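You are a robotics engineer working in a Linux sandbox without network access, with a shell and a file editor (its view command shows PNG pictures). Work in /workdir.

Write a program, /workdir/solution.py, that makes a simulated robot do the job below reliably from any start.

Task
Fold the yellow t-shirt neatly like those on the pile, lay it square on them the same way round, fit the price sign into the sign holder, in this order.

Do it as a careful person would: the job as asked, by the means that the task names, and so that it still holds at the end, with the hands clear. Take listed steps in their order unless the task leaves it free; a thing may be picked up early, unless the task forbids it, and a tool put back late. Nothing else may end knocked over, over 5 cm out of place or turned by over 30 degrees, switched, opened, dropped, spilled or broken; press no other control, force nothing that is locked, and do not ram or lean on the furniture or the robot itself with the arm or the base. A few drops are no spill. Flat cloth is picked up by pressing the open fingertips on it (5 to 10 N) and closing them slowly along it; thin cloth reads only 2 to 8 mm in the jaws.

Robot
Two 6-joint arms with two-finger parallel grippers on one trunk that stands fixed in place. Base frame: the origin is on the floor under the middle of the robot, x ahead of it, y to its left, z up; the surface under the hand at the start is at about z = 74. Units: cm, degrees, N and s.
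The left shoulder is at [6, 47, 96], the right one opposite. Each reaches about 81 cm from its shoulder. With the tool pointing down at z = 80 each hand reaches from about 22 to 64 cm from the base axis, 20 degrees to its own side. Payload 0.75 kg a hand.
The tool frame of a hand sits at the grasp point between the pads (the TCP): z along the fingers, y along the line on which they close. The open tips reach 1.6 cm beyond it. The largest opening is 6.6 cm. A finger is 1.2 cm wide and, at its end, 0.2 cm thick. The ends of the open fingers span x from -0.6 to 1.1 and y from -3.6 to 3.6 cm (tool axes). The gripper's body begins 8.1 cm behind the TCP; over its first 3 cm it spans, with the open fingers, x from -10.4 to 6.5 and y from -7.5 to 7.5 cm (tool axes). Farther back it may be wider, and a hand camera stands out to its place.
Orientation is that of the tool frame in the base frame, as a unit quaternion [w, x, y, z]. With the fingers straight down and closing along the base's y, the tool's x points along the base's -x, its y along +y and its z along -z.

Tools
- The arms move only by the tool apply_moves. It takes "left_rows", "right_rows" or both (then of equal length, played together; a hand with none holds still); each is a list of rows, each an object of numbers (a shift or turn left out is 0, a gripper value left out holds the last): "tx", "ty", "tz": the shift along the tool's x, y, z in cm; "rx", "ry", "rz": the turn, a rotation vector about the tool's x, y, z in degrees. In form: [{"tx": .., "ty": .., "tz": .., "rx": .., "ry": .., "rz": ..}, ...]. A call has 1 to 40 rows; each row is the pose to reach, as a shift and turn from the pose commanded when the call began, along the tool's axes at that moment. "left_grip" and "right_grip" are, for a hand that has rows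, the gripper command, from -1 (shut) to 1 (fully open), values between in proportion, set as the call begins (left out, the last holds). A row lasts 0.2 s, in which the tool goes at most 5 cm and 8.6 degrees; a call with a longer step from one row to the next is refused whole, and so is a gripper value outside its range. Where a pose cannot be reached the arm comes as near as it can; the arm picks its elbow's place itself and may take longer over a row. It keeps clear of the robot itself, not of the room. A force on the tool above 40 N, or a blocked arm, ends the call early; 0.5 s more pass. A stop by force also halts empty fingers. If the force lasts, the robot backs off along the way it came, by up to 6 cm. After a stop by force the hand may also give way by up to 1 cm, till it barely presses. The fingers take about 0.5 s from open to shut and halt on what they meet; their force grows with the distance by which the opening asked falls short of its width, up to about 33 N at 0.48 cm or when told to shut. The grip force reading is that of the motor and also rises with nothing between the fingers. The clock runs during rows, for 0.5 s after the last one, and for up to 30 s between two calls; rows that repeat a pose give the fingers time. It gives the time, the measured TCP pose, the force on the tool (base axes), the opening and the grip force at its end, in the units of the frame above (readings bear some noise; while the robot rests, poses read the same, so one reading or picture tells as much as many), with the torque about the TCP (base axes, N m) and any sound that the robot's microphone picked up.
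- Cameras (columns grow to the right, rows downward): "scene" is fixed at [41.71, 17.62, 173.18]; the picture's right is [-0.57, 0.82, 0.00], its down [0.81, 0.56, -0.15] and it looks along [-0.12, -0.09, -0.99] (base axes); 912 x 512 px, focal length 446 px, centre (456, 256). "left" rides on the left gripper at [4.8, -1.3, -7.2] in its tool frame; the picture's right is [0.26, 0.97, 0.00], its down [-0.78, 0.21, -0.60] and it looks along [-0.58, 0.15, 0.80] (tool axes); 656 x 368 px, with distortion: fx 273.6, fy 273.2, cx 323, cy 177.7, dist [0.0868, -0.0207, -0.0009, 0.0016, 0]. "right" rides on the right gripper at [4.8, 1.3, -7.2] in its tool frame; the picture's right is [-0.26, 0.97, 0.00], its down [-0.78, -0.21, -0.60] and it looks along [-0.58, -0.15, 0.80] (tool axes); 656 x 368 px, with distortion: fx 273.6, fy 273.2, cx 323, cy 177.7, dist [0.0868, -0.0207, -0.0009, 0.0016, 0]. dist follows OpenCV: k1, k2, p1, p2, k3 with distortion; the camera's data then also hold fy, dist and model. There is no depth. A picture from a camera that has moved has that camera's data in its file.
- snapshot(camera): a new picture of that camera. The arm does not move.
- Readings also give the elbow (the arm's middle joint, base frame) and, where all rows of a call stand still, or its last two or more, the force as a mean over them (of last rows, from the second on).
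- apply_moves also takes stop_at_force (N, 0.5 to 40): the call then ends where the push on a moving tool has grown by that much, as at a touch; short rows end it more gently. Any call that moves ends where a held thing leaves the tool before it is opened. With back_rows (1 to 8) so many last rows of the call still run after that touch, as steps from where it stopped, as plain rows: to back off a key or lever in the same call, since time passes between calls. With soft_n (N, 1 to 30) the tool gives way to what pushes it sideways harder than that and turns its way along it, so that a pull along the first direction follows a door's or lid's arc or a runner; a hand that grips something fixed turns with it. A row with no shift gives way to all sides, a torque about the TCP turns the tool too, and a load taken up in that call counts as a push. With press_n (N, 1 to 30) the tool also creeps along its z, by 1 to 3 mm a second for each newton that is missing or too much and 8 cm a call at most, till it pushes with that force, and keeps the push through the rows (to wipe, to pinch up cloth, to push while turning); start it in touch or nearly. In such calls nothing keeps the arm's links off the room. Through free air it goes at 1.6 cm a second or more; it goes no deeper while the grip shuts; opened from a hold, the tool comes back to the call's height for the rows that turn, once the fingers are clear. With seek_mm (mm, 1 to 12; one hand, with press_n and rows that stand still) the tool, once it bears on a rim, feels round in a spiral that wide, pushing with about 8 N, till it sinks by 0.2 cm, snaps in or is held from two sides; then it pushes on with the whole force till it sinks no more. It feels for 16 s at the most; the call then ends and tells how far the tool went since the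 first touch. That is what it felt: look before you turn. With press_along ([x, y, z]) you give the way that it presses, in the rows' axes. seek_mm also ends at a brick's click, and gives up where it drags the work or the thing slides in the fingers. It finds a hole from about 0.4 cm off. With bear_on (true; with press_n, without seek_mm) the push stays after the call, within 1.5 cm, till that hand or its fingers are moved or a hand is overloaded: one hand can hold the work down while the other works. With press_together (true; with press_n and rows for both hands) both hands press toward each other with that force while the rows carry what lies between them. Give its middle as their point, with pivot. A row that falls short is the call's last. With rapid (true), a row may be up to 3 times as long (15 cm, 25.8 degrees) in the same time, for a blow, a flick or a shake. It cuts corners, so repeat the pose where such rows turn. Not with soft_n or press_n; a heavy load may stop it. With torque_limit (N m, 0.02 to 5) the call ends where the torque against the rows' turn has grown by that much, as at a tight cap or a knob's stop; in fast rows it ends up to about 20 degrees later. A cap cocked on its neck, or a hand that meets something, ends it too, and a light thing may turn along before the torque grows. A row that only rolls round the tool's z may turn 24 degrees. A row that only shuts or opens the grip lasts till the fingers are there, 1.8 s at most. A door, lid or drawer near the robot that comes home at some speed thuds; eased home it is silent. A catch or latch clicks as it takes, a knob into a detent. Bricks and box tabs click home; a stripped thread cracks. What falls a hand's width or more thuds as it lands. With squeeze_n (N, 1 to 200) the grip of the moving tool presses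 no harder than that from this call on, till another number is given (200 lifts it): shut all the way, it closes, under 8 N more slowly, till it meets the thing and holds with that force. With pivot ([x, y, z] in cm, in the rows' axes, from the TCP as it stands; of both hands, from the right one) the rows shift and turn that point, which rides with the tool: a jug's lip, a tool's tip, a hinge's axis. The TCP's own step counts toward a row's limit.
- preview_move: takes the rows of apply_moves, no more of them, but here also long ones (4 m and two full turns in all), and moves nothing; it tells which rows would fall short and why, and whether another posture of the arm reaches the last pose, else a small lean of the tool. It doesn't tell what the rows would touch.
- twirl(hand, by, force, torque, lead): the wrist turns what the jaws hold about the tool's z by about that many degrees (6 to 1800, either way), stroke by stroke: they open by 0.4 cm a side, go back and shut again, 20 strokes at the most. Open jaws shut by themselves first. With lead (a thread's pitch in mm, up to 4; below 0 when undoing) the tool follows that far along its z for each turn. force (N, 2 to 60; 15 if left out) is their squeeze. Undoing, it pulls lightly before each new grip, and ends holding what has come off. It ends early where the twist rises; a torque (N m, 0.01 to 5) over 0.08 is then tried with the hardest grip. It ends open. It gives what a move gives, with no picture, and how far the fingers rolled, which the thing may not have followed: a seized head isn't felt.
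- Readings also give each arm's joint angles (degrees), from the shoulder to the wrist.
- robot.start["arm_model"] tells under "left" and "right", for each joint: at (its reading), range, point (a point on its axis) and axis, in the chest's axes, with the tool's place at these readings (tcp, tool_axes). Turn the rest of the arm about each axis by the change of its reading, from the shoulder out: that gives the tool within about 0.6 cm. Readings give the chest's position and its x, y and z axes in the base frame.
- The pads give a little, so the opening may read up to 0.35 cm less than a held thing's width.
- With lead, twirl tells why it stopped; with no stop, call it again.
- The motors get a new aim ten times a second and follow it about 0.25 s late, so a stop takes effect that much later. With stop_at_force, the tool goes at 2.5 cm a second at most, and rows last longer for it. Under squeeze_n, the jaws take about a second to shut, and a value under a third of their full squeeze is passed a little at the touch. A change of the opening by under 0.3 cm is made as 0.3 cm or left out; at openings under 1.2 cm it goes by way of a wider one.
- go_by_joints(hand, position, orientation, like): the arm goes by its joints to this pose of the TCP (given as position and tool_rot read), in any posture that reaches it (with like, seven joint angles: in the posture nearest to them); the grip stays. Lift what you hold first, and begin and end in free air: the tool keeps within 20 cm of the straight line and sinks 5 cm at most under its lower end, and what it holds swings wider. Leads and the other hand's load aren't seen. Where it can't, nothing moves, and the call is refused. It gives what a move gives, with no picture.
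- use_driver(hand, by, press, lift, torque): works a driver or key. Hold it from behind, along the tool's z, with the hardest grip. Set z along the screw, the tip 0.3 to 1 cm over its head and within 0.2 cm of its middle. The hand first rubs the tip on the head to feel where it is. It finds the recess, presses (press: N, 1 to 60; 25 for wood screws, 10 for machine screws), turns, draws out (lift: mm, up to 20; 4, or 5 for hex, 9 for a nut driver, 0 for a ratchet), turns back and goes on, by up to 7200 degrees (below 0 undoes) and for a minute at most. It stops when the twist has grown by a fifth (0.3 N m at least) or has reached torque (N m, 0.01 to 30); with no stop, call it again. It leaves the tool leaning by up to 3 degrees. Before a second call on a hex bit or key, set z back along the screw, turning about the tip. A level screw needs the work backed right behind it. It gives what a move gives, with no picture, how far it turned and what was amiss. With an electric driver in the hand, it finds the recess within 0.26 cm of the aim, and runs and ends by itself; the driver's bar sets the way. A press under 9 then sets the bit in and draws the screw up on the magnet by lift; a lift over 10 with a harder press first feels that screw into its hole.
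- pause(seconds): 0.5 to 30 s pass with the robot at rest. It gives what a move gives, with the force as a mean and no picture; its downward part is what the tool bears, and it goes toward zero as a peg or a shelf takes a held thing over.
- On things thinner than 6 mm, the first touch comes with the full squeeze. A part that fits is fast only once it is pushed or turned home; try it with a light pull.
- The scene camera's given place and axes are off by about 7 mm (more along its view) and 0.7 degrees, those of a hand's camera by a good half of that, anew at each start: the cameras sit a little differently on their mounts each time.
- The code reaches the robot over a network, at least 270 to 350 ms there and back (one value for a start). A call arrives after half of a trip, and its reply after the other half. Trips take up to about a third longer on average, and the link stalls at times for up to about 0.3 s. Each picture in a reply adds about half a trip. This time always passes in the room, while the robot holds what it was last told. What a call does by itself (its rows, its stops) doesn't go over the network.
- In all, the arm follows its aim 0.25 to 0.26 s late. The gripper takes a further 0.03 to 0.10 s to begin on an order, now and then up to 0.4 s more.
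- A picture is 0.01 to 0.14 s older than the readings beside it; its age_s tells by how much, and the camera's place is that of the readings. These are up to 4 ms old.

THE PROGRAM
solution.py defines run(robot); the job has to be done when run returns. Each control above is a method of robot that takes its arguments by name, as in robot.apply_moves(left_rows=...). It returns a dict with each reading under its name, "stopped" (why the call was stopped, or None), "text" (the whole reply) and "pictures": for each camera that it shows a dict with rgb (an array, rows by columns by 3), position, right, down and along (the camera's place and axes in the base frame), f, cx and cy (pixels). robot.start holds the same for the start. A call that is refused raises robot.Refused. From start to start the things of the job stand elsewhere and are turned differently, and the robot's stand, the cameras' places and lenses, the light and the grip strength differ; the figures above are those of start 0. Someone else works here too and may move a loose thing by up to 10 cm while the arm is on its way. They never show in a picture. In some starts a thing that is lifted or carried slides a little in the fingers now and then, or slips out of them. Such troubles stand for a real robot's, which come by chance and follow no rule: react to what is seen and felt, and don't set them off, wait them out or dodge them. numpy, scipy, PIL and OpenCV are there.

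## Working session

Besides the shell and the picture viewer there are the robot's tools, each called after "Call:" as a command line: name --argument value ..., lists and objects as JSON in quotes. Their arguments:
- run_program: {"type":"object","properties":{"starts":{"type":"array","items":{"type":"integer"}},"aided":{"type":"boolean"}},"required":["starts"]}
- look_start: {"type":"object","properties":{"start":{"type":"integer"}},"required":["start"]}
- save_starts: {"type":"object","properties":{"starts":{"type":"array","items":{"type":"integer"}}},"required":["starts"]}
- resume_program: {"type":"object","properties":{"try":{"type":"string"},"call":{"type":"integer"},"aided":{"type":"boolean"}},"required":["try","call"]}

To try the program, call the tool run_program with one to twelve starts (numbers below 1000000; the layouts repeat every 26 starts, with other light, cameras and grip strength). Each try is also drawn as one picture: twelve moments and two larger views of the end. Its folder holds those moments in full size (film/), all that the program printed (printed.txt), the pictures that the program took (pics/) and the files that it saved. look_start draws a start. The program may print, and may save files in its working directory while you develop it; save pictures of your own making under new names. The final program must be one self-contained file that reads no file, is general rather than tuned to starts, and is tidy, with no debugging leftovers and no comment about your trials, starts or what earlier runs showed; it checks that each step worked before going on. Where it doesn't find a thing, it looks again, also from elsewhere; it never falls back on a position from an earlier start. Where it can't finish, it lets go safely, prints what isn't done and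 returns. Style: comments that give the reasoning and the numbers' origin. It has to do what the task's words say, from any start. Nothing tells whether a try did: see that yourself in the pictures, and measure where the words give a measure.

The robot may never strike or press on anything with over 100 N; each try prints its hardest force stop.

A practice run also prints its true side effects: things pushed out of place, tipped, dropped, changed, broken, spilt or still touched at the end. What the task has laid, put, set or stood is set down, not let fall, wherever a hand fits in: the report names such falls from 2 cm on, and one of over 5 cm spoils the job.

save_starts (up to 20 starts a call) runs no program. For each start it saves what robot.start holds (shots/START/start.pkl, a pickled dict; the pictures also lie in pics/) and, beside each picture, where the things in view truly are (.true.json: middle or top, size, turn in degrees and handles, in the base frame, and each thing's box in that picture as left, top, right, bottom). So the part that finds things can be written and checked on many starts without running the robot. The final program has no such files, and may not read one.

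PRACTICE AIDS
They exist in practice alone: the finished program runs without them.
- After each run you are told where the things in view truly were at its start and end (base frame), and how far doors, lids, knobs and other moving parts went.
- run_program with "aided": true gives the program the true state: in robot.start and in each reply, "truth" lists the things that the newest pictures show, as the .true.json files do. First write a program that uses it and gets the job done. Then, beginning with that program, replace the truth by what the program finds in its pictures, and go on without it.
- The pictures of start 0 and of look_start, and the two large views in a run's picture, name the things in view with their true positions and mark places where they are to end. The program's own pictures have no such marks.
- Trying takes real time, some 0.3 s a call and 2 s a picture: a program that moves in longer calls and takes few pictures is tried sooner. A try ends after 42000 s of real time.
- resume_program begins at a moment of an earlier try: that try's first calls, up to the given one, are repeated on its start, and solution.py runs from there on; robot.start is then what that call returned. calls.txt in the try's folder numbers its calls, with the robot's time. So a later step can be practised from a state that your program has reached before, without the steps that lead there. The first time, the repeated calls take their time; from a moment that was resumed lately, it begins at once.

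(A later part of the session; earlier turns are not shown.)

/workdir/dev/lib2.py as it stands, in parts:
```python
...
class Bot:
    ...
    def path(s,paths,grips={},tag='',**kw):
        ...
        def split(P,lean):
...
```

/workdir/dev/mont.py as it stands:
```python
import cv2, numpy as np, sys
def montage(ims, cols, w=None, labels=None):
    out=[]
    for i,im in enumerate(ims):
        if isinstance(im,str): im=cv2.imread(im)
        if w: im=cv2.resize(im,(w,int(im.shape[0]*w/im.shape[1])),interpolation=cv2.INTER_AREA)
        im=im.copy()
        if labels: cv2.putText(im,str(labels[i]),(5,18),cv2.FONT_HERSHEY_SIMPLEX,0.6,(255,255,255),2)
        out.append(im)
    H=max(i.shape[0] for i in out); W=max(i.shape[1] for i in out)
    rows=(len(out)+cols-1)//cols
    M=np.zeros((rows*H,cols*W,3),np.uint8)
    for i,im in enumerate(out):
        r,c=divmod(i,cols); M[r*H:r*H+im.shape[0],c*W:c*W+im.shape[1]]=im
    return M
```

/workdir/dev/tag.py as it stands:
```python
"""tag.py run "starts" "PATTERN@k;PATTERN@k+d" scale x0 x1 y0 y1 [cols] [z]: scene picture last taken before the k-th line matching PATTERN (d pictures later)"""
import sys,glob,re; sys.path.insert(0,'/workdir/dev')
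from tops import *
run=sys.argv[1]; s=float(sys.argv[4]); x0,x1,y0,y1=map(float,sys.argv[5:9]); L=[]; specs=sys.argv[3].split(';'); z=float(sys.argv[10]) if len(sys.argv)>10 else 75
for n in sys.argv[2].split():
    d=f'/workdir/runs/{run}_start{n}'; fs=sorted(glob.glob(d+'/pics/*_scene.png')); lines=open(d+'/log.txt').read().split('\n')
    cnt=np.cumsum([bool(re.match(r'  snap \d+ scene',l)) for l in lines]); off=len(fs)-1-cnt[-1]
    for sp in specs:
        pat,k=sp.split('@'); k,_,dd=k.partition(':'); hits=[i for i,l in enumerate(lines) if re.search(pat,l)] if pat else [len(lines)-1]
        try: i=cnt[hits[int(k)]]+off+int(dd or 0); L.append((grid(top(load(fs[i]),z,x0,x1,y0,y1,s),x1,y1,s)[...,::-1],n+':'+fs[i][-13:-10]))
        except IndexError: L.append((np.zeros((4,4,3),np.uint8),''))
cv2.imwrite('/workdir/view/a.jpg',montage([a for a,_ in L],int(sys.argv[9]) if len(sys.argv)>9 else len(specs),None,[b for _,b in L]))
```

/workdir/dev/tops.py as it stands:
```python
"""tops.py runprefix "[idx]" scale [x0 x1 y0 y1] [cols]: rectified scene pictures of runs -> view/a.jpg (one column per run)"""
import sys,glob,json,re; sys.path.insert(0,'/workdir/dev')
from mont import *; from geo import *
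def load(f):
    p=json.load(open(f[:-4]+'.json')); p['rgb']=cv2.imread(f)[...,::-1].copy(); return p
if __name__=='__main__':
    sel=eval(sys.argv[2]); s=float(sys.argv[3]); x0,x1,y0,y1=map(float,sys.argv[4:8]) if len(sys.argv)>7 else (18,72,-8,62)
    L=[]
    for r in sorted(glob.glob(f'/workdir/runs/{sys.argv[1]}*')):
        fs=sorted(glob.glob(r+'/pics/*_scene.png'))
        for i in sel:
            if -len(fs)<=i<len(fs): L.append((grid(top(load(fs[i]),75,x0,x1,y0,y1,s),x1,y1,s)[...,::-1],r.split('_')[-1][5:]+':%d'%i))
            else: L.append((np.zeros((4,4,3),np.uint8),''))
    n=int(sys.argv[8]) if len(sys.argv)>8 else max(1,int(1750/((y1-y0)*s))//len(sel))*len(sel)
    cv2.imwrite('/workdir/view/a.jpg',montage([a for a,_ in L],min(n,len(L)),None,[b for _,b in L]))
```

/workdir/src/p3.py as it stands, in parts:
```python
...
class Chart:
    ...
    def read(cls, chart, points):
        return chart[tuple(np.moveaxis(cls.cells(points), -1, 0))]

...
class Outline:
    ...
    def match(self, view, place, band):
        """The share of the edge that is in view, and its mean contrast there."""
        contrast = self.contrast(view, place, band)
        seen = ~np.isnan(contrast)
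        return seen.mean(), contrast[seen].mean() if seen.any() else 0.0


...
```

View /workdir/view/b.jpg

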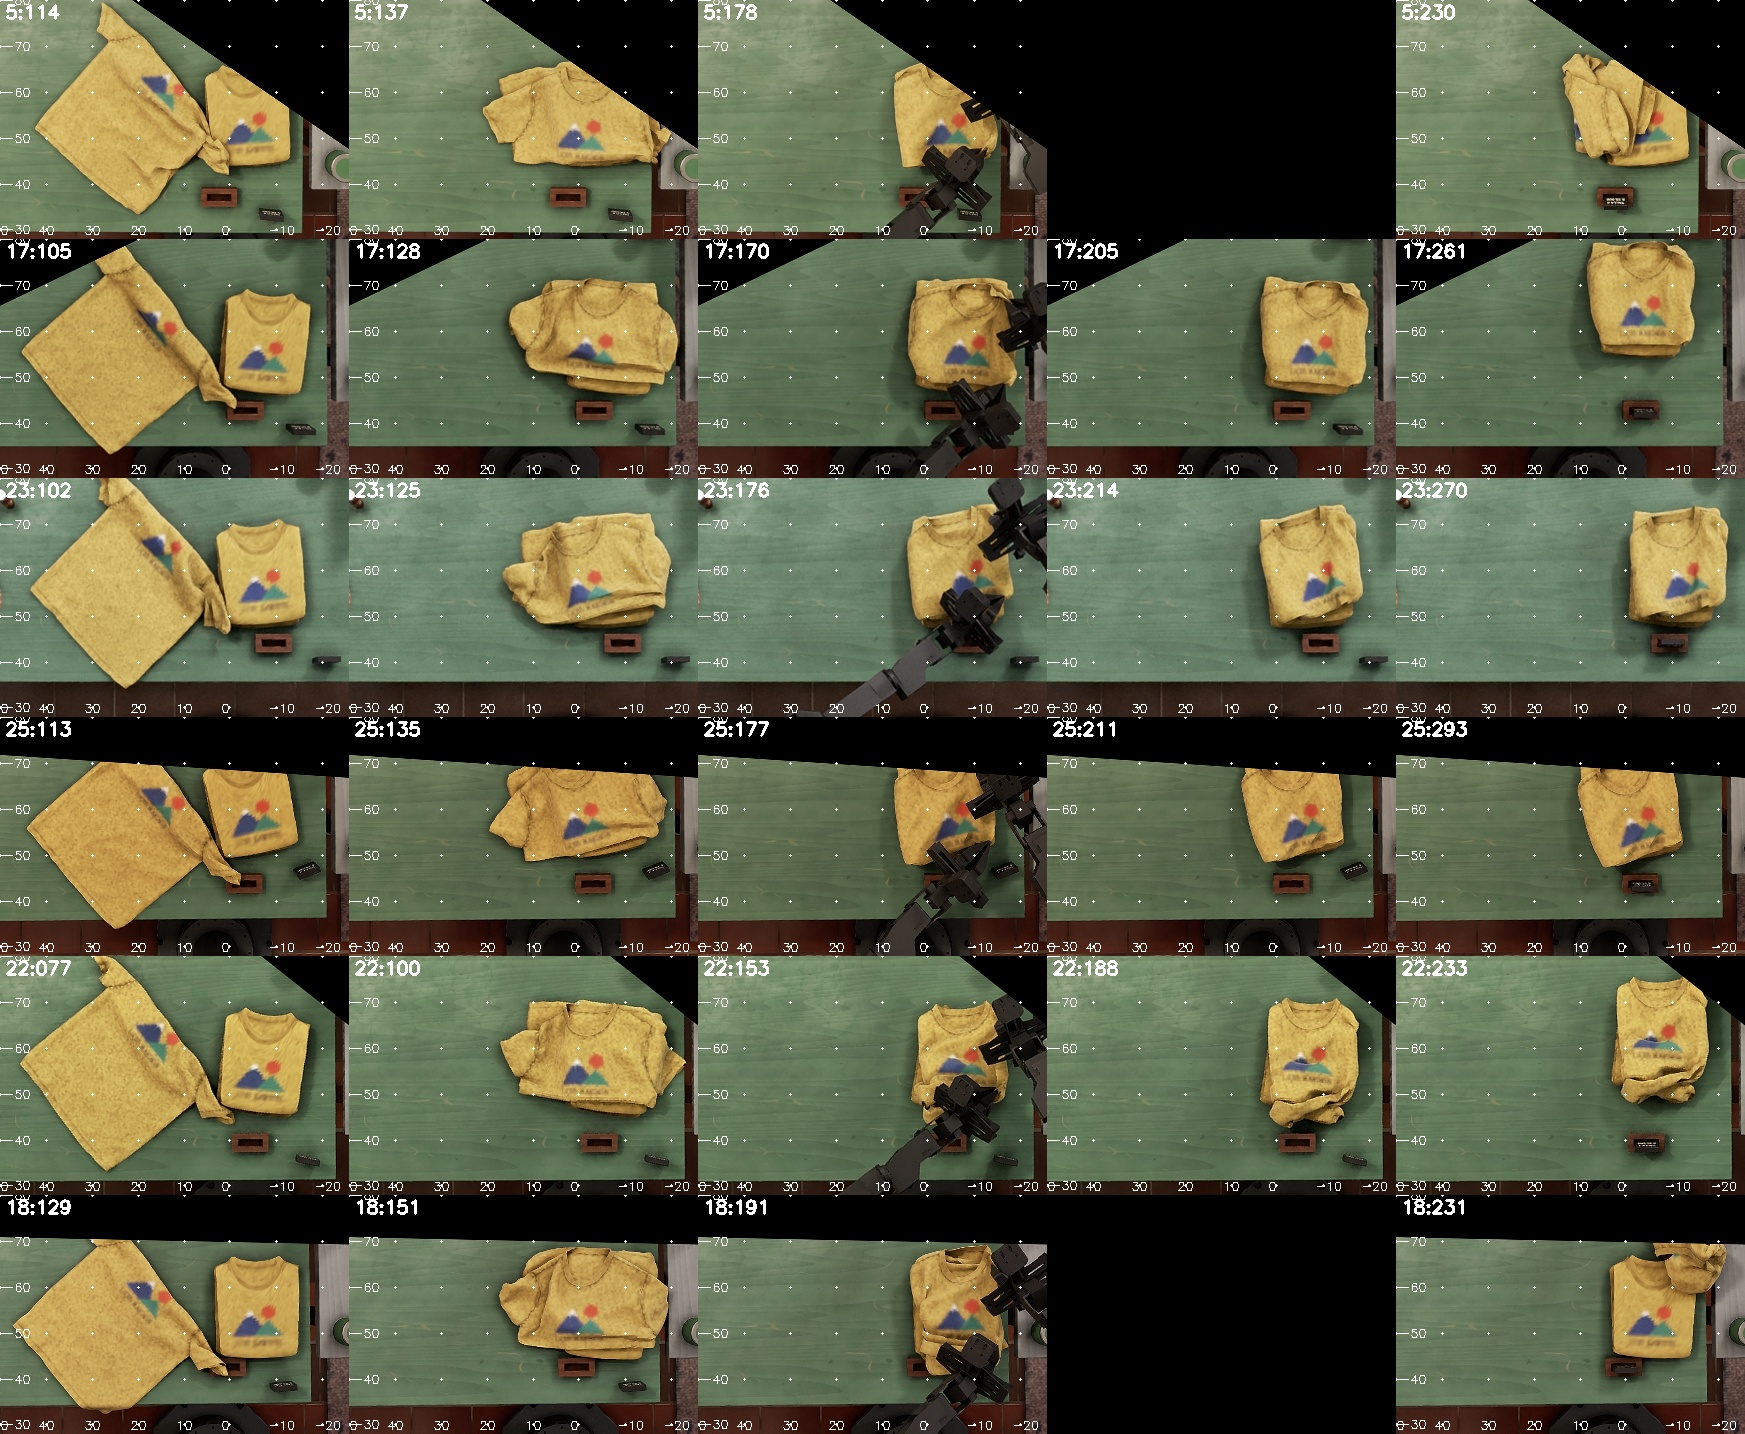

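```bash
cd /workdir; s() { sed -E 's/ w=[0-9]+//; s/  +/ /g' | cut -c1-${1:-230}; }; for n in 0 2 5 8 9 17 18 22 23 25; do echo "== $n: $(grep -A1 '^HELD AT' runs/032_start$n/log.txt | tail -1 | grep -oE ' o[0-9.]+ g[0-9.]+' | tr '\n' ' ') | $(grep -B8 '^HELD AT' runs/032_start$n/log.txt | grep ' r \[' | tail -3 | grep -oE 'r \[[^]]*\]| o[0-9.]+ g[0-9.]+' | tr '\n' ' ')"; done; echo 5; grep -B8 TROUBLE runs/032_start5/log.txt | s 400; echo 18; grep -B12 TROUBLE runs/032_start18/log.txt | grep -v miss| s; echo 20; sed -n '/^FLAT (/,/TROUBLE/p' runs/032_start20/log.txt | s 200
```

```text
== 0:  o0.36 g33.1  o0.4 g8.0  | 
== 2:  o0.19 g31.8  o0.59 g16.2  | r [ 63.2 -11.4  80.6]  o5.02 g0.0 r [ 63.  -10.8  80.5]  o1.15 g2.2 r [ 63.1 -10.7  80.5]  o0.62 g17.1 
== 5:  o0.38 g7.8  o0.45 g31.8  | r [ 65.7 -11.8  79.8]  o5.04 g0.3 r [ 65.5 -11.3  79.8]  o1.33 g0.9 r [ 65.5 -11.3  79.8]  o0.45 g31.8 
== 8:  o0.23 g5.7  o0.49 g6.8  | r [ 56.6 -12.3  80.6]  o5.04 g0.1 r [ 56.4 -11.9  80.6]  o1.35 g2.7 r [ 56.5 -11.9  80.6]  o0.52 g6.6 
== 9:  o0.12 g32.8  o0.65 g11.7  | r [ 66.2 -10.2  80.1]  o5.0 g0.4 r [66.2 -9.9 80.1]  o1.35 g0.9 r [66.2 -9.9 80.1]  o0.65 g12.6 
== 17:  o0.2 g32.6  o0.6 g18.7  | r [ 68.2 -14.   80.1]  o5.0 g0.1 r [ 68.2 -13.4  80.1]  o1.22 g2.6 r [ 68.2 -13.4  80.1]  o0.62 g19.3 
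== 18:  o0.24 g3.7  o0.34 g6.9  | r [65.4 -9.1 80.4]  o4.96 g0.4 r [65.3 -8.6 80.2]  o1.12 g0.8 r [65.3 -8.6 80.2]  o0.34 g7.2 
== 22:  o0.45 g32.2  o0.34 g3.5  | 
== 23:  o0.16 g33.4  o0.48 g6.6  | 
== 25:  o0.19 g23.8  o0.62 g8.9  | r [70.5 -8.8 79.6]  o0.68 g10.6 
5
[162 carry t=297.4] l [48. 6.3 96.7] e[-0.4 -1. -1.2] F[ 4 -4 0] o0.38 g6.4 q[95 2 15 9] | r [65.9 4.2 95. ] e[ 0.8 -0.6 2.3] F[-4 -5 2] o0.42 g32.1 q[37 -8 -4 15] 
 miss [-0.03 0.04 -0.03] [0.27 0.2 0.61]
[163 carry t=298.6] l [48. 6.3 96.7] e[-0.4 -1. -1.2] F[ 3 -1 0] o0.38 g7.0 q[95 2 15 9] | r [65.6 4.3 95. ] e[ 0.8 -0.3 2.3] F[-2 -6 2] o0.42 g31.7 q[ 38 -18 -1 26] ['right hand out of reach, approached as far as the arm can: row 1 (row 1: the arm is stretched; short by 0.2 cm and 3.0 degrees)']
 miss [-0.03 0.06 -0.02] [-0.06 0.26 0.56]
 snap 164 scene ('own', [[67.9, -4.7, 78.3], [68.1, 6.4, 96.0], [51.6, 3.8, 82.0], [61.9, -6.8, 78.5]], [66.4, 8.8, 90.9], 98.2) ([57.3, -5.7], 6.0) ([57.3, -4.9], 2.0)
[165 carry t=300.1] l [48.3 5.1 97.3] e[-1.1 7.5 6. ] F[-2 4 0] o0.38 g6.7 q[93 0 14 12] | r [65.5 4.2 94.9] e[-1.7 6.9 3.9] F[-2 -4 1] o0.42 g31.7 q[ 38 -20 -1 27] ['right hand out of reach, approached as far as the arm can: row 1 (row 1: the arm is stretched; short by 1.5 cm and 5.0 degrees)']
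[166 carry t=301.1] l [48.5 3.8 96.1] e[-0.9 6.2 4.7] F[-2 3 -1] o0.38 g6.4 q[90 0 14 13] | r [65.7 4.1 94.9] e[-1.6 6.8 3.8] F[0 2 0] o0.42 g32.5 q[ 38 -21 -1 27] ['right hand out of reach, approached as far as the arm can: row 1 (row 1: the arm is stretched; short by 1.4 cm and 5.0 degrees)']
[167 carry t=302.1] l [48.9 2.3 95. ] e[-0.5 4.7 3.6] F[-2 3 1] o0.38 g7.1 q[87 0 14 13] | r [65.6 4.1 94.8] e[-1.7 6.8 3.7] F[-1 2 0] o0.42 g31.5 q[ 38 -21 -1 28] ['right hand out of reach, approached as far as the arm can: row 1 (row 1: the arm is stretched; short by 1.9 cm and 6.0 degrees)']
TROUBLE the arms do not get through with the shirt
18
[165 carry t=312.1] l [48.2 -2.4 91.2] e[-0.5 0.5 -1.2] F[-2 4 -1] o0.2 g3.2 q[79 -1 15 29] | r [65.5 -2.8 87.2] e[-0.3 -0.5 -3.8] F[-3 -1 -1] o0.31 g7.1 q[37 -1 32 4] 
[166 carry t=313.9] l [ 48. -10.3 85.6] e[-0.4 0.2 -1.2] F[-4 5 0] o0.2 g3.1 q[57 0 19 33] | r [ 64.9 -11.3 83.7] e[-0.3 -0.7 -4. ] F[ 8 5 -2] o0.31 g6.8 q[44 -1 45 -2] 
[167 carry t=315.2] l [ 48. -12.4 82.6] e[-0.4 0.1 -1.2] F[-5 6 1] o0.2 g3.0 q[48 0 20 33] | r [ 65. -13.2 81.8] e[-0.4 -0.7 -4.1] F[ 7 5 -2] o0.31 g6.5 q[49 -1 41 -3] 
[168 carry t=316.3] l [ 48. -12.4 82.6] e[-0.4 -0. -1.2] F[2 0 0] o0.2 g3.0 q[48 0 20 33] | r [ 65. -13.3 81.8] e[-0.5 -0.9 -4. ] F[ 1 2 -2] o0.31 g6.7 q[49 -1 41 -3] 
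 snap 169 scene ('own', [[47.2, -14.5, 78.3], [45.0, -2.8, 76.3], [58.0, -1.6, 79.7], [62.2, -7.1, 78.2]], [69.4, -7.5, 80.6], 83.5) ([56.8, -5.6], -3.0) ([57.3, -5.5], -1.0)
 REL [-9.9, -8.8, -12.0, 2.9, 1.0, 4.0, 5.2, -1.5, 12.3, -1.9] [-9.3, -12.1, 12.6, -5.8, 9.6, 8.8, -14.5, 5.9] 83.5
VARIANT 1.5 -9 (10.8, 16)
[170 carry t=321.2] l [ 48.1 -14.2 121.6] e[ 0. 0.1 -1.4] F[0 0 0] o0.07 g0.1 q[38 5 0 30] | r [ 67.2 -13.8 118.3] e[ 1.3 0.5 -4.2] F[-2 -1 -1] o0.31 g7.4 q[37 -1 39 -5] ['stopped in row 15 (left hand): the held thing left the too
TROUBLE the shirt slipped from the fingers
20
FLAT (51.7 22.0 h-20.0) (35.8 36.0 h-21.4) 0.53 0.91506726 0.6 [26.6 0.91 27.95 2.22]
[75 views t=153.6] l [ 25.9 34.4 111.6] e[-0.3 0.2 -0.4] F[-1 1 -1] o6.61 g0.0 q[107 3 92 0] 
 snap 76 left ([40.7, -16.9, 76.5], -94.0, 0)
[77 park t=156.4] l [ 32.1 61.3 109.6] e[-0.1 -0.3 -0.4] F[-3 -1 -2] o6.61 g0.1 q[95 3 96 0] 
FLAT (51.7 22.0 h-20.0) (35.8 35.3 h-25.1) 1.0 0.651085 1.0 [27.63 2.32 28.67 3.89]
 FIND PILE (56.9 -5.6 h9.4) 1.0 0.7003452
[78 hover t=162.7] l [61.4 38.5 92.2] e[-0.3 0.2 -0.8] F[-7 1 -1] o6.61 g0.0 q[40 3 92 0] | r [49.9 12.9 91.5] e[-0.4 -0.4 -1.5] F[-5 -8 0] o4.03 g0.0 q[38 0 31 1] 
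 snap 79 scene ('own', [[42.6, 50.1, 74.2], [30.5, 21.6, 75.1], [53.9, 4.4, 75.1], [66.8, 41.7, 77.7]], [54.5, 27.5, 74.2], 78.6) ([56.8, -5.7], 9.0) ([56.7, -4.9], 6.0)
DISTURBED 0.0
[80 pinch t=166.7] l [61.6 38.2 78. ] e[-0.2 -0.1 -0.4] F[1 0 0] o3.51 g0.1 q[54 3 71 73] | r [49.4 12.2 77.4] e[-0.2 -0.1 -0.7] F[0 2 1] o3.51 g0.2 q[45 1 14 -1] 
 REACH 81 right -0.9
[81 pinch t=168.6] l [61.5 38.3 75.9] e[-0.4 -0.1 -0.3] F[-7 1 6] o3.48 g0.1 q[54 3 69 73] | r [49.6 12.1 76.1] e[-0.3 -0.3 0. ] F[-5 -5 6] o3.54 g0.2 q[46 0 10 0] ['right hand out of reach, approache
[82 pinch t=170.4] l [61.6 38.2 75.9] e[ 0.1 -0. -0. ] F[-7 1 9] o3.48 g0.0 q[54 3 69 73] 
[83 pinch t=172.6] l [61.8 38.2 75.8] e[ 0.2 -0. -0. ] F[-2 0 8] o1.33 g0.1 q[53 3 69 73] 
[84 pinch t=174.2] l [62. 38.2 75.8] e[ 0.2 -0. 0.3] F[-8 1 11] o0.49 g7.1 q[53 3 69 73] 
[85 pinch t=175.7] r [49.6 12.2 76.1] e[ 0. 0. -0.] F[2 2 4] o3.51 g0.1 q[46 0 10 0] ['right hand out of reach, approached as far as the arm can: row 3 (row 3: joint 2 at its end (1 is at the shoulder
[86 pinch t=177.3] r [49.8 12.1 76. ] e[ 0.2 -0.1 -0.1] F[3 2 7] o1.36 g0.2 q[46 1 9 -1] 
 REACH 87 right -0.0
[87 pinch t=178.8] r [49.8 12. 75.9] e[ 0. -0.1 0.2] F[ 3 3 10] o0.0 g21.0 q[46 0 8 0] 
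[88 pinch t=180.6] r [49.7 13.3 77.3] e[-0.5 -0.1 -0.8] F[1 2 1] o3.51 g0.0 q[47 -4 2 5] 
 REACH 89 right -2.1
[89 pinch t=181.8] r [49.7 13.3 77.3] e[-1. -0.2 1.2] F[1 1 0] o3.51 g0.0 q[47 -5 2 5] ['right hand out of reach, approached as far as the arm can: row 1 (row 1: joint 2 at its end (1 is at the should
 REACH 90 right -2.1
[90 pinch t=183.0] r [49.6 13. 76.7] e[-1. -0.5 0.6] F[-1 -3 2] o3.51 g0.0 q[47 -5 3 6] ['right hand out of reach, approached as far as the arm can: row 1 (row 1: joint 2 at its end (1 is at the shoul
 REACH 91 right -0.0
[91 pinch t=184.2] r [49.6 13. 76.6] e[-0.1 -0. -0.1] F[0 0 1] o3.51 g0.2 q[47 -3 3 4] ['right hand out of reach, approached as far as the arm can: row 2 (row 2: joint 2 at its end (1 is at the should
 REACH 92 right -0.0
[92 pinch t=186.7] r [49.5 13. 76.4] e[-0.1 -0.1 -0.2] F[0 0 0] o1.07 g0.1 q[47 -3 3 4] 
 REACH 93 right -0.2
[93 pinch t=187.8] r [49.4 12.9 76.2] e[-0.1 -0.1 0.1] F[2 2 0] o0.0 g21.3 q[48 -2 2 2] 
 REACH 94 right -0.9
[94 pinch t=189.5] r [50.5 14.4 80. ] e[-0.2 -0.1 1.8] F[0 0 1] o3.51 g0.0 q[43 2 2 -1] ['right hand out of reach, approached as far as the arm can: row 4 (row 4: joint 2 at its end (1 is at the shoul
 REACH 95 right -2.9
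[95 pinch t=190.6] r [50.5 14.4 80. ] e[-0.2 -0. 3.9] F[2 2 1] o3.51 g0.1 q[43 2 1 -2] ['right hand out of reach, approached as far as the arm can: row 1 (row 1: joint 2 at its end (1 is at the should
 REACH 96 right -2.9
[96 pinch t=191.9] r [50.4 14.3 79.5] e[-0.3 -0.2 3.5] F[2 2 1] o3.51 g0.0 q[44 3 1 -2] ['right hand out of reach, approached as far as the arm can: row 1 (row 1: joint 2 at its end (1 is at the shoul
 REACH 97 right -2.9
[97 pinch t=193.0] r [50.3 14.1 79.1] e[-0.4 -0.4 3.1] F[-4 -3 1] o3.51 g0.0 q[44 3 2 -3] ['right hand out of reach, approached as far as the arm can: row 1 (row 1: joint 2 at its end (1 is at the sho
 REACH 98 right -0.0
[98 pinch t=194.3] r [50.3 14.1 79.1] e[-0. 0. -0.] F[1 1 0] o3.51 g0.0 q[44 4 2 -3] ['right hand out of reach, approached as far as the arm can: row 2 (row 2: joint 2 at its end (1 is at the shoulder
 REACH 99 right -0.1
[99 pinch t=195.6] r [50.3 14.1 79. ] e[ 0. -0. -0.] F[-2 -2 1] o1.3 g0.1 q[44 4 2 -4] 
 REACH 100 right -0.2
[100 pinch t=197.3] r [50.2 14. 78.6] e[-0.1 -0.1 -0.2] F[ 3 3 -1] o0.0 g21.0 q[44 7 2 -7] 
TROUBLE the fingers get no hold of the cloth
```

```bash
cd /workdir; python3 dev/tag.py 032 "13 20" "^FLAT PLAN@0:-2;^FLAT PLAN@0;^FLAT PLAN@0:1;^FLAT \(@0;^TROUBLE@0" 4.6 24 80 -22 56 5 76
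```

```text
(no output)
```

View /workdir/view/a.jpg

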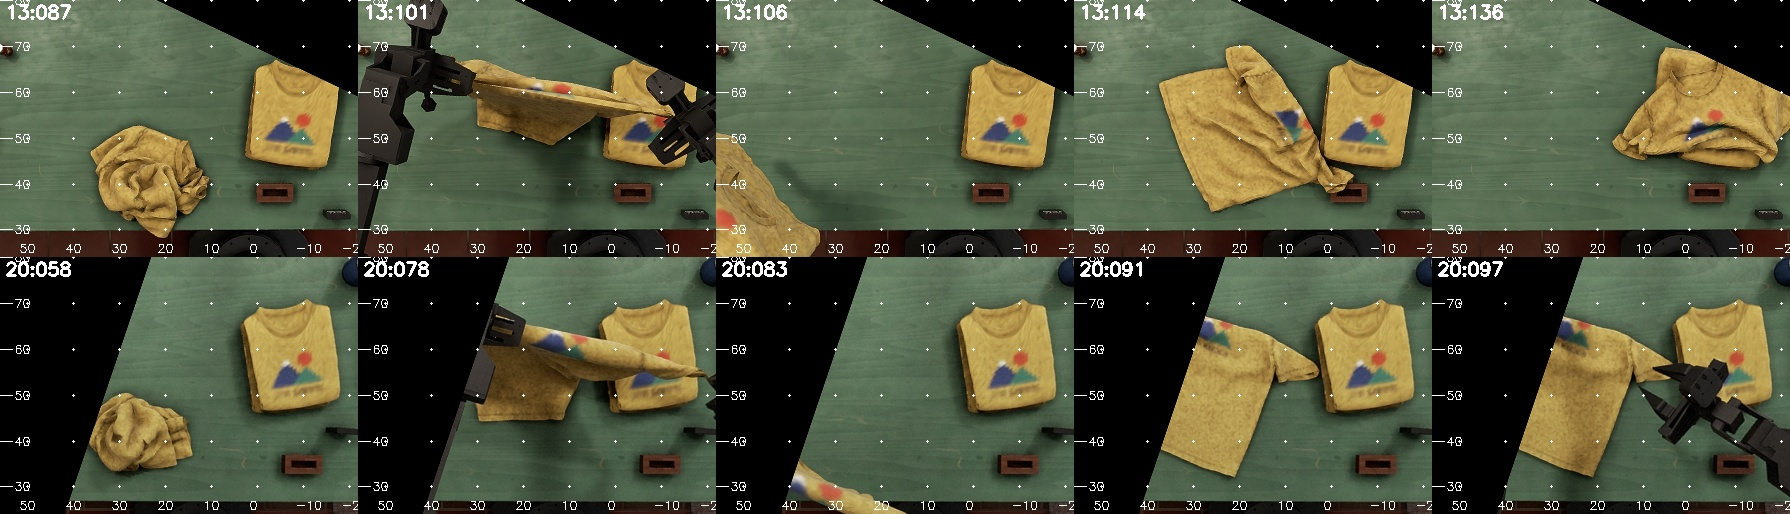

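```bash
cd /workdir; for n in 0 2 8 9 17 22 23 25; do echo "== $n"; sed -n '/^STATE laid/,$p' runs/032_start$n/log.txt | grep -E "^(STACK|PUSH|PILE|TROUBLE|   FIND PILE|REFINE|FOOT)|  snap .* scene" | sed -E "s/\('own'.*, [0-9.]+\) \(\[/([/; s/np.float64//g; s/array//g; s/([0-9]\.[0-9])[0-9]+/\1/g; s/ +/ /g" | grep -v "'own'" | cut -c1-170 | awk 'NR<=34'; done 2>&1 | awk '{if($0!=p)print; p=$0}' | head -150; grep TIPS runs/032_start*/log.txt | tr '\n' ' ' | sed 's/runs.032_start//g; s/.log.txt:TIPS//g'
```

```text
== 0
 FIND PILE (54.5 -5.6 h8.3) 1.0 0.4
STACK (52.6 -4.6 h3.4) (54.5 -5.6 h8.3)
PUSH Stroke(hand='right', start=([ 53.1, -13.9, 0. ]), shift=([-0.4, 6.9, 0. ]), heading=(58.3), pile=(52.1 2.4 h3.4))
 snap 167 scene ([53.1, -4.3], -3.0) ([52.8, -4.2], -5.0)
 FIND PILE (54.8 1.4 h4.4) 1.0 0.4
PILE want (52.1 2.4 h3.4) got (54.8 1.4 h4.4) home (50.0 3.8 h4.6)
PUSH Stroke(hand='right', start=([55.5, -8.0, 0. ]), shift=([-0.2, 2.9, 0. ]), heading=(59.4), pile=(54.6 4.4 h4.4))
 snap 177 scene ([53.7, 2.4], -8.0) ([53.2, 1.5], -9.0)
 FIND PILE (54.6 3.7 h7.4) 1.0 0.3
PILE want (54.6 4.4 h4.4) got (54.6 3.7 h7.4) home (50.0 3.8 h4.6)
TROUBLE the pile is not back in its place
REFINE (33.7 0.8 h89.3) (33.6 1.6 h88.8) 1.0 0.3
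REFINE (32.2 -7.0 h115.3) (32.1 -7.6 h113.8) 1.0 0.6
FOOT [33.3 1.2 75.8]
REFINE (33.7 0.8 h89.3) (33.6 1.6 h88.8) 1.0 0.3
REFINE (32.0 -7.6 h113.9) (31.7 -7.6 h111.9) 1.0 0.6
FOOT [33.4 1.1 75.7]
REFINE (33.7 0.8 h89.3) (33.6 1.6 h88.6) 1.0 0.3
REFINE (31.4 -7.0 h112.1) (31.3 -7.5 h110.1) 1.0 0.6
FOOT [33.1 1.4 76.2]
REFINE (33.7 0.8 h89.3) (33.6 1.6 h88.7) 1.0 0.3
REFINE (30.9 -6.8 h110.6) (30.7 -7.4 h108.4) 1.0 0.6
FOOT [33.3 1.2 75.8]
== 2
 FIND PILE (55.1 -7.0 h-4.9) 1.0 0.4
STACK (55.3 -7.4 h-2.2) (55.1 -7.0 h-4.9)
PUSH Stroke(hand='left', start=([55.6, 2.0, 0. ]), shift=([-0.2, -6.9, -0. ]), heading=(-57.1), pile=(55.0 -14.4 h-2.2))
 snap 157 scene ([55.8, -7.2], -3.0)
 FIND PILE (55.2 -13.9 h-4.5) 1.0 0.4
PILE want (55.0 -14.4 h-2.2) got (55.2 -13.9 h-4.5) home (54.8 -19.6 h-0.4)
PUSH Stroke(hand='left', start=([51.9, -4.2, 0. ]), shift=([-0.3, -3.9, -0. ]), heading=(-59.5), pile=(54.9 -17.2 h5.5))
 snap 167 scene ([55.8, -14.1], -2.0)
 FIND PILE (55.2 -16.5 h6.9) 1.0 0.4
PILE want (54.9 -17.2 h5.5) got (55.2 -16.5 h6.9) home (54.8 -19.6 h-0.4)
REFINE (33.5 -19.2 h88.5) (33.5 -18.9 h90.1) 1.0 0.7
REFINE (37.5 -30.8 h105.4) (37.9 -30.7 h104.2) 1.0 0.7
FOOT [ 33.2 -19.0 74.9]
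== 8
 FIND PILE (48.4 -11.7 h10.1) 1.0 0.3
STACK (48.9 -10.1 h8.0) (48.4 -11.7 h10.1)
PUSH Stroke(hand='left', start=([46.6, -0.9, 0. ]), shift=([ 0.9, -6.9, -0. ]), heading=(-49.7), pile=(49.9 -17.0 h13.2))
 snap 157 scene ([48.9, -9.1], 6.0)
 FIND PILE (50.0 -18.5 h10.6) 1.0 0.3
PILE want (49.9 -17.0 h13.2) got (50.0 -18.5 h10.6) home (50.2 -16.6 h16.5)
REFINE (33.7 -14.4 h89.4) (33.6 -13.8 h92.7) 1.0 0.6
REFINE (31.4 -22.8 h76.8) (31.4 -22.2 h78.9) 1.0 0.5
FOOT [ 33.3 -13.8 74.6]
== 9
 FIND PILE (58.0 -6.6 h12.4) 0.6 0.4
STACK (57.4 -7.0 h4.7) (58.0 -6.6 h12.4)
REFINE (38.8 -4.0 h88.4) (38.2 -4.3 h87.5) 1.0 0.6
REFINE (35.0 -16.8 h85.1) (34.3 -17.3 h84.1) 1.0 0.7
FOOT [38.1 -4.4 74.6]
== 17
 FIND PILE (60.5 -6.4 h2.6) 1.0 0.3
STACK (59.8 -8.2 h-4.8) (60.5 -6.4 h2.6)
PUSH Stroke(hand='right', start=([ 58.9, -17.6 , 0. ]), shift=([0.4, 4.9, 0. ]), heading=(50.2), pile=(60.2 -3.2 h-4.8))
 snap 182 scene ([59.0, -8.4], -6.0) ([58.7, -8.5], -9.0)
 FIND PILE (61.5 -3.2 h-22.4) 1.0 0.2
PILE want (60.2 -3.2 h-4.8) got (61.5 -3.2 h-22.4) home (66.7 -3.6 h-3.4)
PUSH Stroke(hand='left', start=([50.1 , -0.6, 0. ]), shift=([ 5.5, -2.2, -0. ]), heading=(-47.1), pile=(66.8 -5.4 h-13.8))
 snap 192 scene ([59.5, -3.0], -7.0) ([59.2, -3.9], -9.0)
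 FIND PILE (69.4 -4.2 h-16.8) 1.0 0.2
PILE want (66.8 -5.4 h-13.8) got (69.4 -4.2 h-16.8) home (66.7 -3.6 h-3.4)
REFINE (44.5 -4.4 h90.4) (43.8 -4.6 h91.7) 1.0 0.4
REFINE (40.8 -16.1 h88.1) (39.8 -16.5 h90.1) 1.0 0.6
FOOT [43.4 -4.6 74.5]
== 22
 FIND PILE (59.3 -6.7 h-3.1) 1.0 0.4
STACK (57.1 -7.0 h-6.3) (59.3 -6.7 h-3.1)
PUSH Stroke(hand='left', start=([45.7, -5.7, 0. ]), shift=([ 3.9, -0.4, -0. ]), heading=(-41.3), pile=(61.1 -7.4 h-6.3))
 snap 167 scene ([56.8, -6.7], -11.0) ([56.4, -6.8], -13.0)
 FIND PILE (63.9 -6.7 h-1.2) 0.9 0.3
PILE want (61.1 -7.4 h-6.3) got (63.9 -6.7 h-1.2) home (61.4 -5.4 h-6.4)
REFINE (39.2 -4.1 h89.8) (38.4 -4.8 h88.9) 1.0 0.6
REFINE (35.4 -16.6 h77.8) (34.5 -17.1 h77.7) 1.0 0.7
FOOT [38.5 -5.1 74.7]
== 23
 FIND PILE (59.4 -6.8 h20.5) 1.0 0.2
STACK (59.2 -6.2 h6.5) (59.4 -6.8 h20.5)
PUSH Stroke(hand='left', start=([47.4 , -4.5, 0. ]), shift=([5.9, 0.6, 0. ]), heading=(-28.5), pile=(64.5 -5.6 h-5.7))
 snap 188 scene ([58.9, -5.7], 3.0)
 FIND PILE (59.5 -6.6 h21.3) 1.0 0.2
PILE want (64.5 -5.6 h-5.7) got (59.5 -6.6 h21.3) home (66.1 -10.1 h8.4)
PUSH Stroke(hand='left', start=([58.8, 3.2, 0. ]), shift=([ 1.4, -3.7, -0. ]), heading=(-39.6), pile=(60.8 -10.0 h13.1))
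 snap 198 scene ([58.9, -5.7], 3.0)
 FIND PILE (59.7 -10.4 h11.7) 1.0 0.2
PILE want (60.8 -10.0 h13.1) got (59.7 -10.4 h11.7) home (66.1 -10.1 h8.4)
TROUBLE the pile is not back in its place
REFINE (44.0 -9.3 h90.0) (43.7 -9.4 h88.6) 1.0 0.4
REFINE (40.3 -21.2 h93.0) (39.8 -21.3 h90.0) 1.0 0.6
FOOT [ 43.5 -10.0 74.4]
== 25
 FIND PILE (62.0 -4.6 h11.1) 0.6 0.4
STACK (62.2 -4.8 h10.7) (62.0 -4.6 h11.1)
PUSH Stroke(hand='right', start=([ 64.9, -13.8 , 0. ]), shift=([-0.5, 2.9, 0. ]), heading=(65.7), pile=(61.6 -1.9 h13.0))
 snap 190 scene ([61.4, -4.6], 7.0)
 FIND PILE (61.3 -2.3 h10.9) 0.7 0.4
PILE want (61.6 -1.9 h13.0) got (61.3 -2.3 h10.9) home (64.8 -1.1 h22.5)
REFINE (44.5 -3.5 h90.0) (44.0 -5.0 h86.9) 0.9 0.6
REFINE (47.5 -17.0 h109.5) (47.0 -17.7 h107.2) 1.0 0.7
FOOT [43.4 -5.2 76.0]
REFINE (44.5 -3.5 h90.0) (44.0 -5.0 h86.5) 0.9 0.6
REFINE (48.1 -17.0 h107.2) (47.7 -18.3 h106.1) 1.0 0.7
FOOT [43.6 -4.9 74.5]
0 0.2 0.2 0 1.4 0.6 0 0.8 0.6 13 0.4 1.0 13 13.8 1.2 13 1.3 0.7 13 2.9 1.2 17 0.9 1.2 17 1.6 0.3 17 1.6 0.3 18 0.4 0.4 18 0.6 1.6 18 0.6 1.6 18 1.0 1.8 2 0.4 0.4 2 0.9 0.7 2 0.9 0.7 20 1.8 0.3 20 1.0 0.4 20 1.0 0.4 22 0.8 0.8 22 1.1 0.5 22 1.1 0.5 23 0.5 0.4 23 0.8 0.6 23 0.8 0.6 25 0.9 0.8 25 1.2 1.0 25 1.9 0.8 25 1.9 0.8 5 0.5 0.6 5 7.3 0.5 5 0.8 0.3 5 0.6 0.6 8 0.1 0.1 8 0.7 0.2 8 0.7 0.2 9 1.9 1.2 9 0.7 0.8 9 0.7 0.8 
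```

```bash
cd /workdir; python3 - <<'E'
import sys,glob; sys.path.insert(0,'dev')
import cv2,numpy as np,re,pickle
from tops import montage
L=[];N=[]
for s in (0,17,23,25,8,9):
    d=f'runs/032_start{s}/'
    fs=sorted(glob.glob(d+'pics/*_right.png'))[1:]
    lines=open(d+'log.txt').read().split('\n')
    k=0; idx=None
    for i,l in enumerate(lines):
        if re.match(r'  snap \d+ right',l):
            if lines[i+1].startswith('REFINE') and any(x.startswith('STATE laid') for x in lines[:i]) and idx is None: idx=k
            k+=1
    for f in (fs[idx],fs[idx+1],fs[-1]):
        L.append(cv2.resize(cv2.imread(f),(560,314))); N.append(f'{s}:'+f[-13:-4])
cv2.imwrite('view/a.jpg',montage(L[:12],3,None,N[:12]))
E
grep -m1 -B9 "^FOOT" runs/032_start0/log.txt | sed -E 's/ w=[0-9]+//; s/  +/ /g' | cut -c1-170; grep CAL runs/032_start0/log.txt;  grep -n "force" runs/032_start23/log.txt | cut -c1-300
```

```text
[202 raise_sign t=353.4] r [31.4 -8. 80.8] e[-0.5 -0.7 -2.4] F[ 0 -1 -4] o1.09 g32.0 q[ 87 2 61 -57] 
[203 insert_sign t=355.0] r [33.3 0.8 80.6] e[-0.2 -0.7 -0.8] F[-2 -4 1] o1.09 g33.4 q[ 74 1 53 -28] 
[204 insert_sign t=356.2] r [33.5 1.6 81.2] e[-0.1 -0.4 -0.9] F[-3 -6 0] o1.09 g32.8 q[ 71 0 54 -27] 
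[205 insert_sign t=357.4] r [33.5 1.6 81.2] e[-0.2 -0.4 -1.1] F[-1 -2 0] o1.09 g32.7 q[ 71 0 55 -27] 
[206 insert_sign t=359.8] r [33.7 1.9 80.5] e[ 0. -0. -1.8] F[-1 0 9] o1.09 g32.9 q[ 71 0 53 -27] 
[207 insert_sign t=363.0] r [32.8 1.4 80. ] e[ 0.6 -0.1 -0.5] F[6 6 5] o1.09 g32.4 q[ 74 0 51 -26] 
[208 insert_sign t=365.4] r [32.8 0.7 79.8] e[ 0.2 0. -0.2] F[9 6 7] o1.09 g33.5 q[ 77 0 49 -26] 
[209 insert_sign t=368.2] r [33.1 1.4 80.1] e[-0.2 -0.4 0.3] F[-1 -7 4] o1.09 g33.1 q[ 57 2 72 -28] 
[210 insert_sign t=370.1] r [33.2 1.4 80.1] e[ 0. 0. -0.] F[-1 -9 10] o1.09 g33.1 q[ 57 2 72 -28] 
FOOT [33.39 1.21 75.87]
CAL 8 [ 0.15  0.06 -0.88] [-0.95 -0.23  0.27] [-0.65  2.01 -0.17  0.1 ] [ 0.51 -1.94  0.13 -0.11]
282:[192 return_pile t=365.6 w=3728] l [45.7 -5.6 77.4] e[-5.2 -1.8  0.8] F[ 4 -4  3] o0.0 g0.1 q[ 44 -13  51  32] ['stopped in row 7 (left hand): the force on the tool passed its limit at 40 N (the readings are from after the stop); the commanded pose is now the mea']
```

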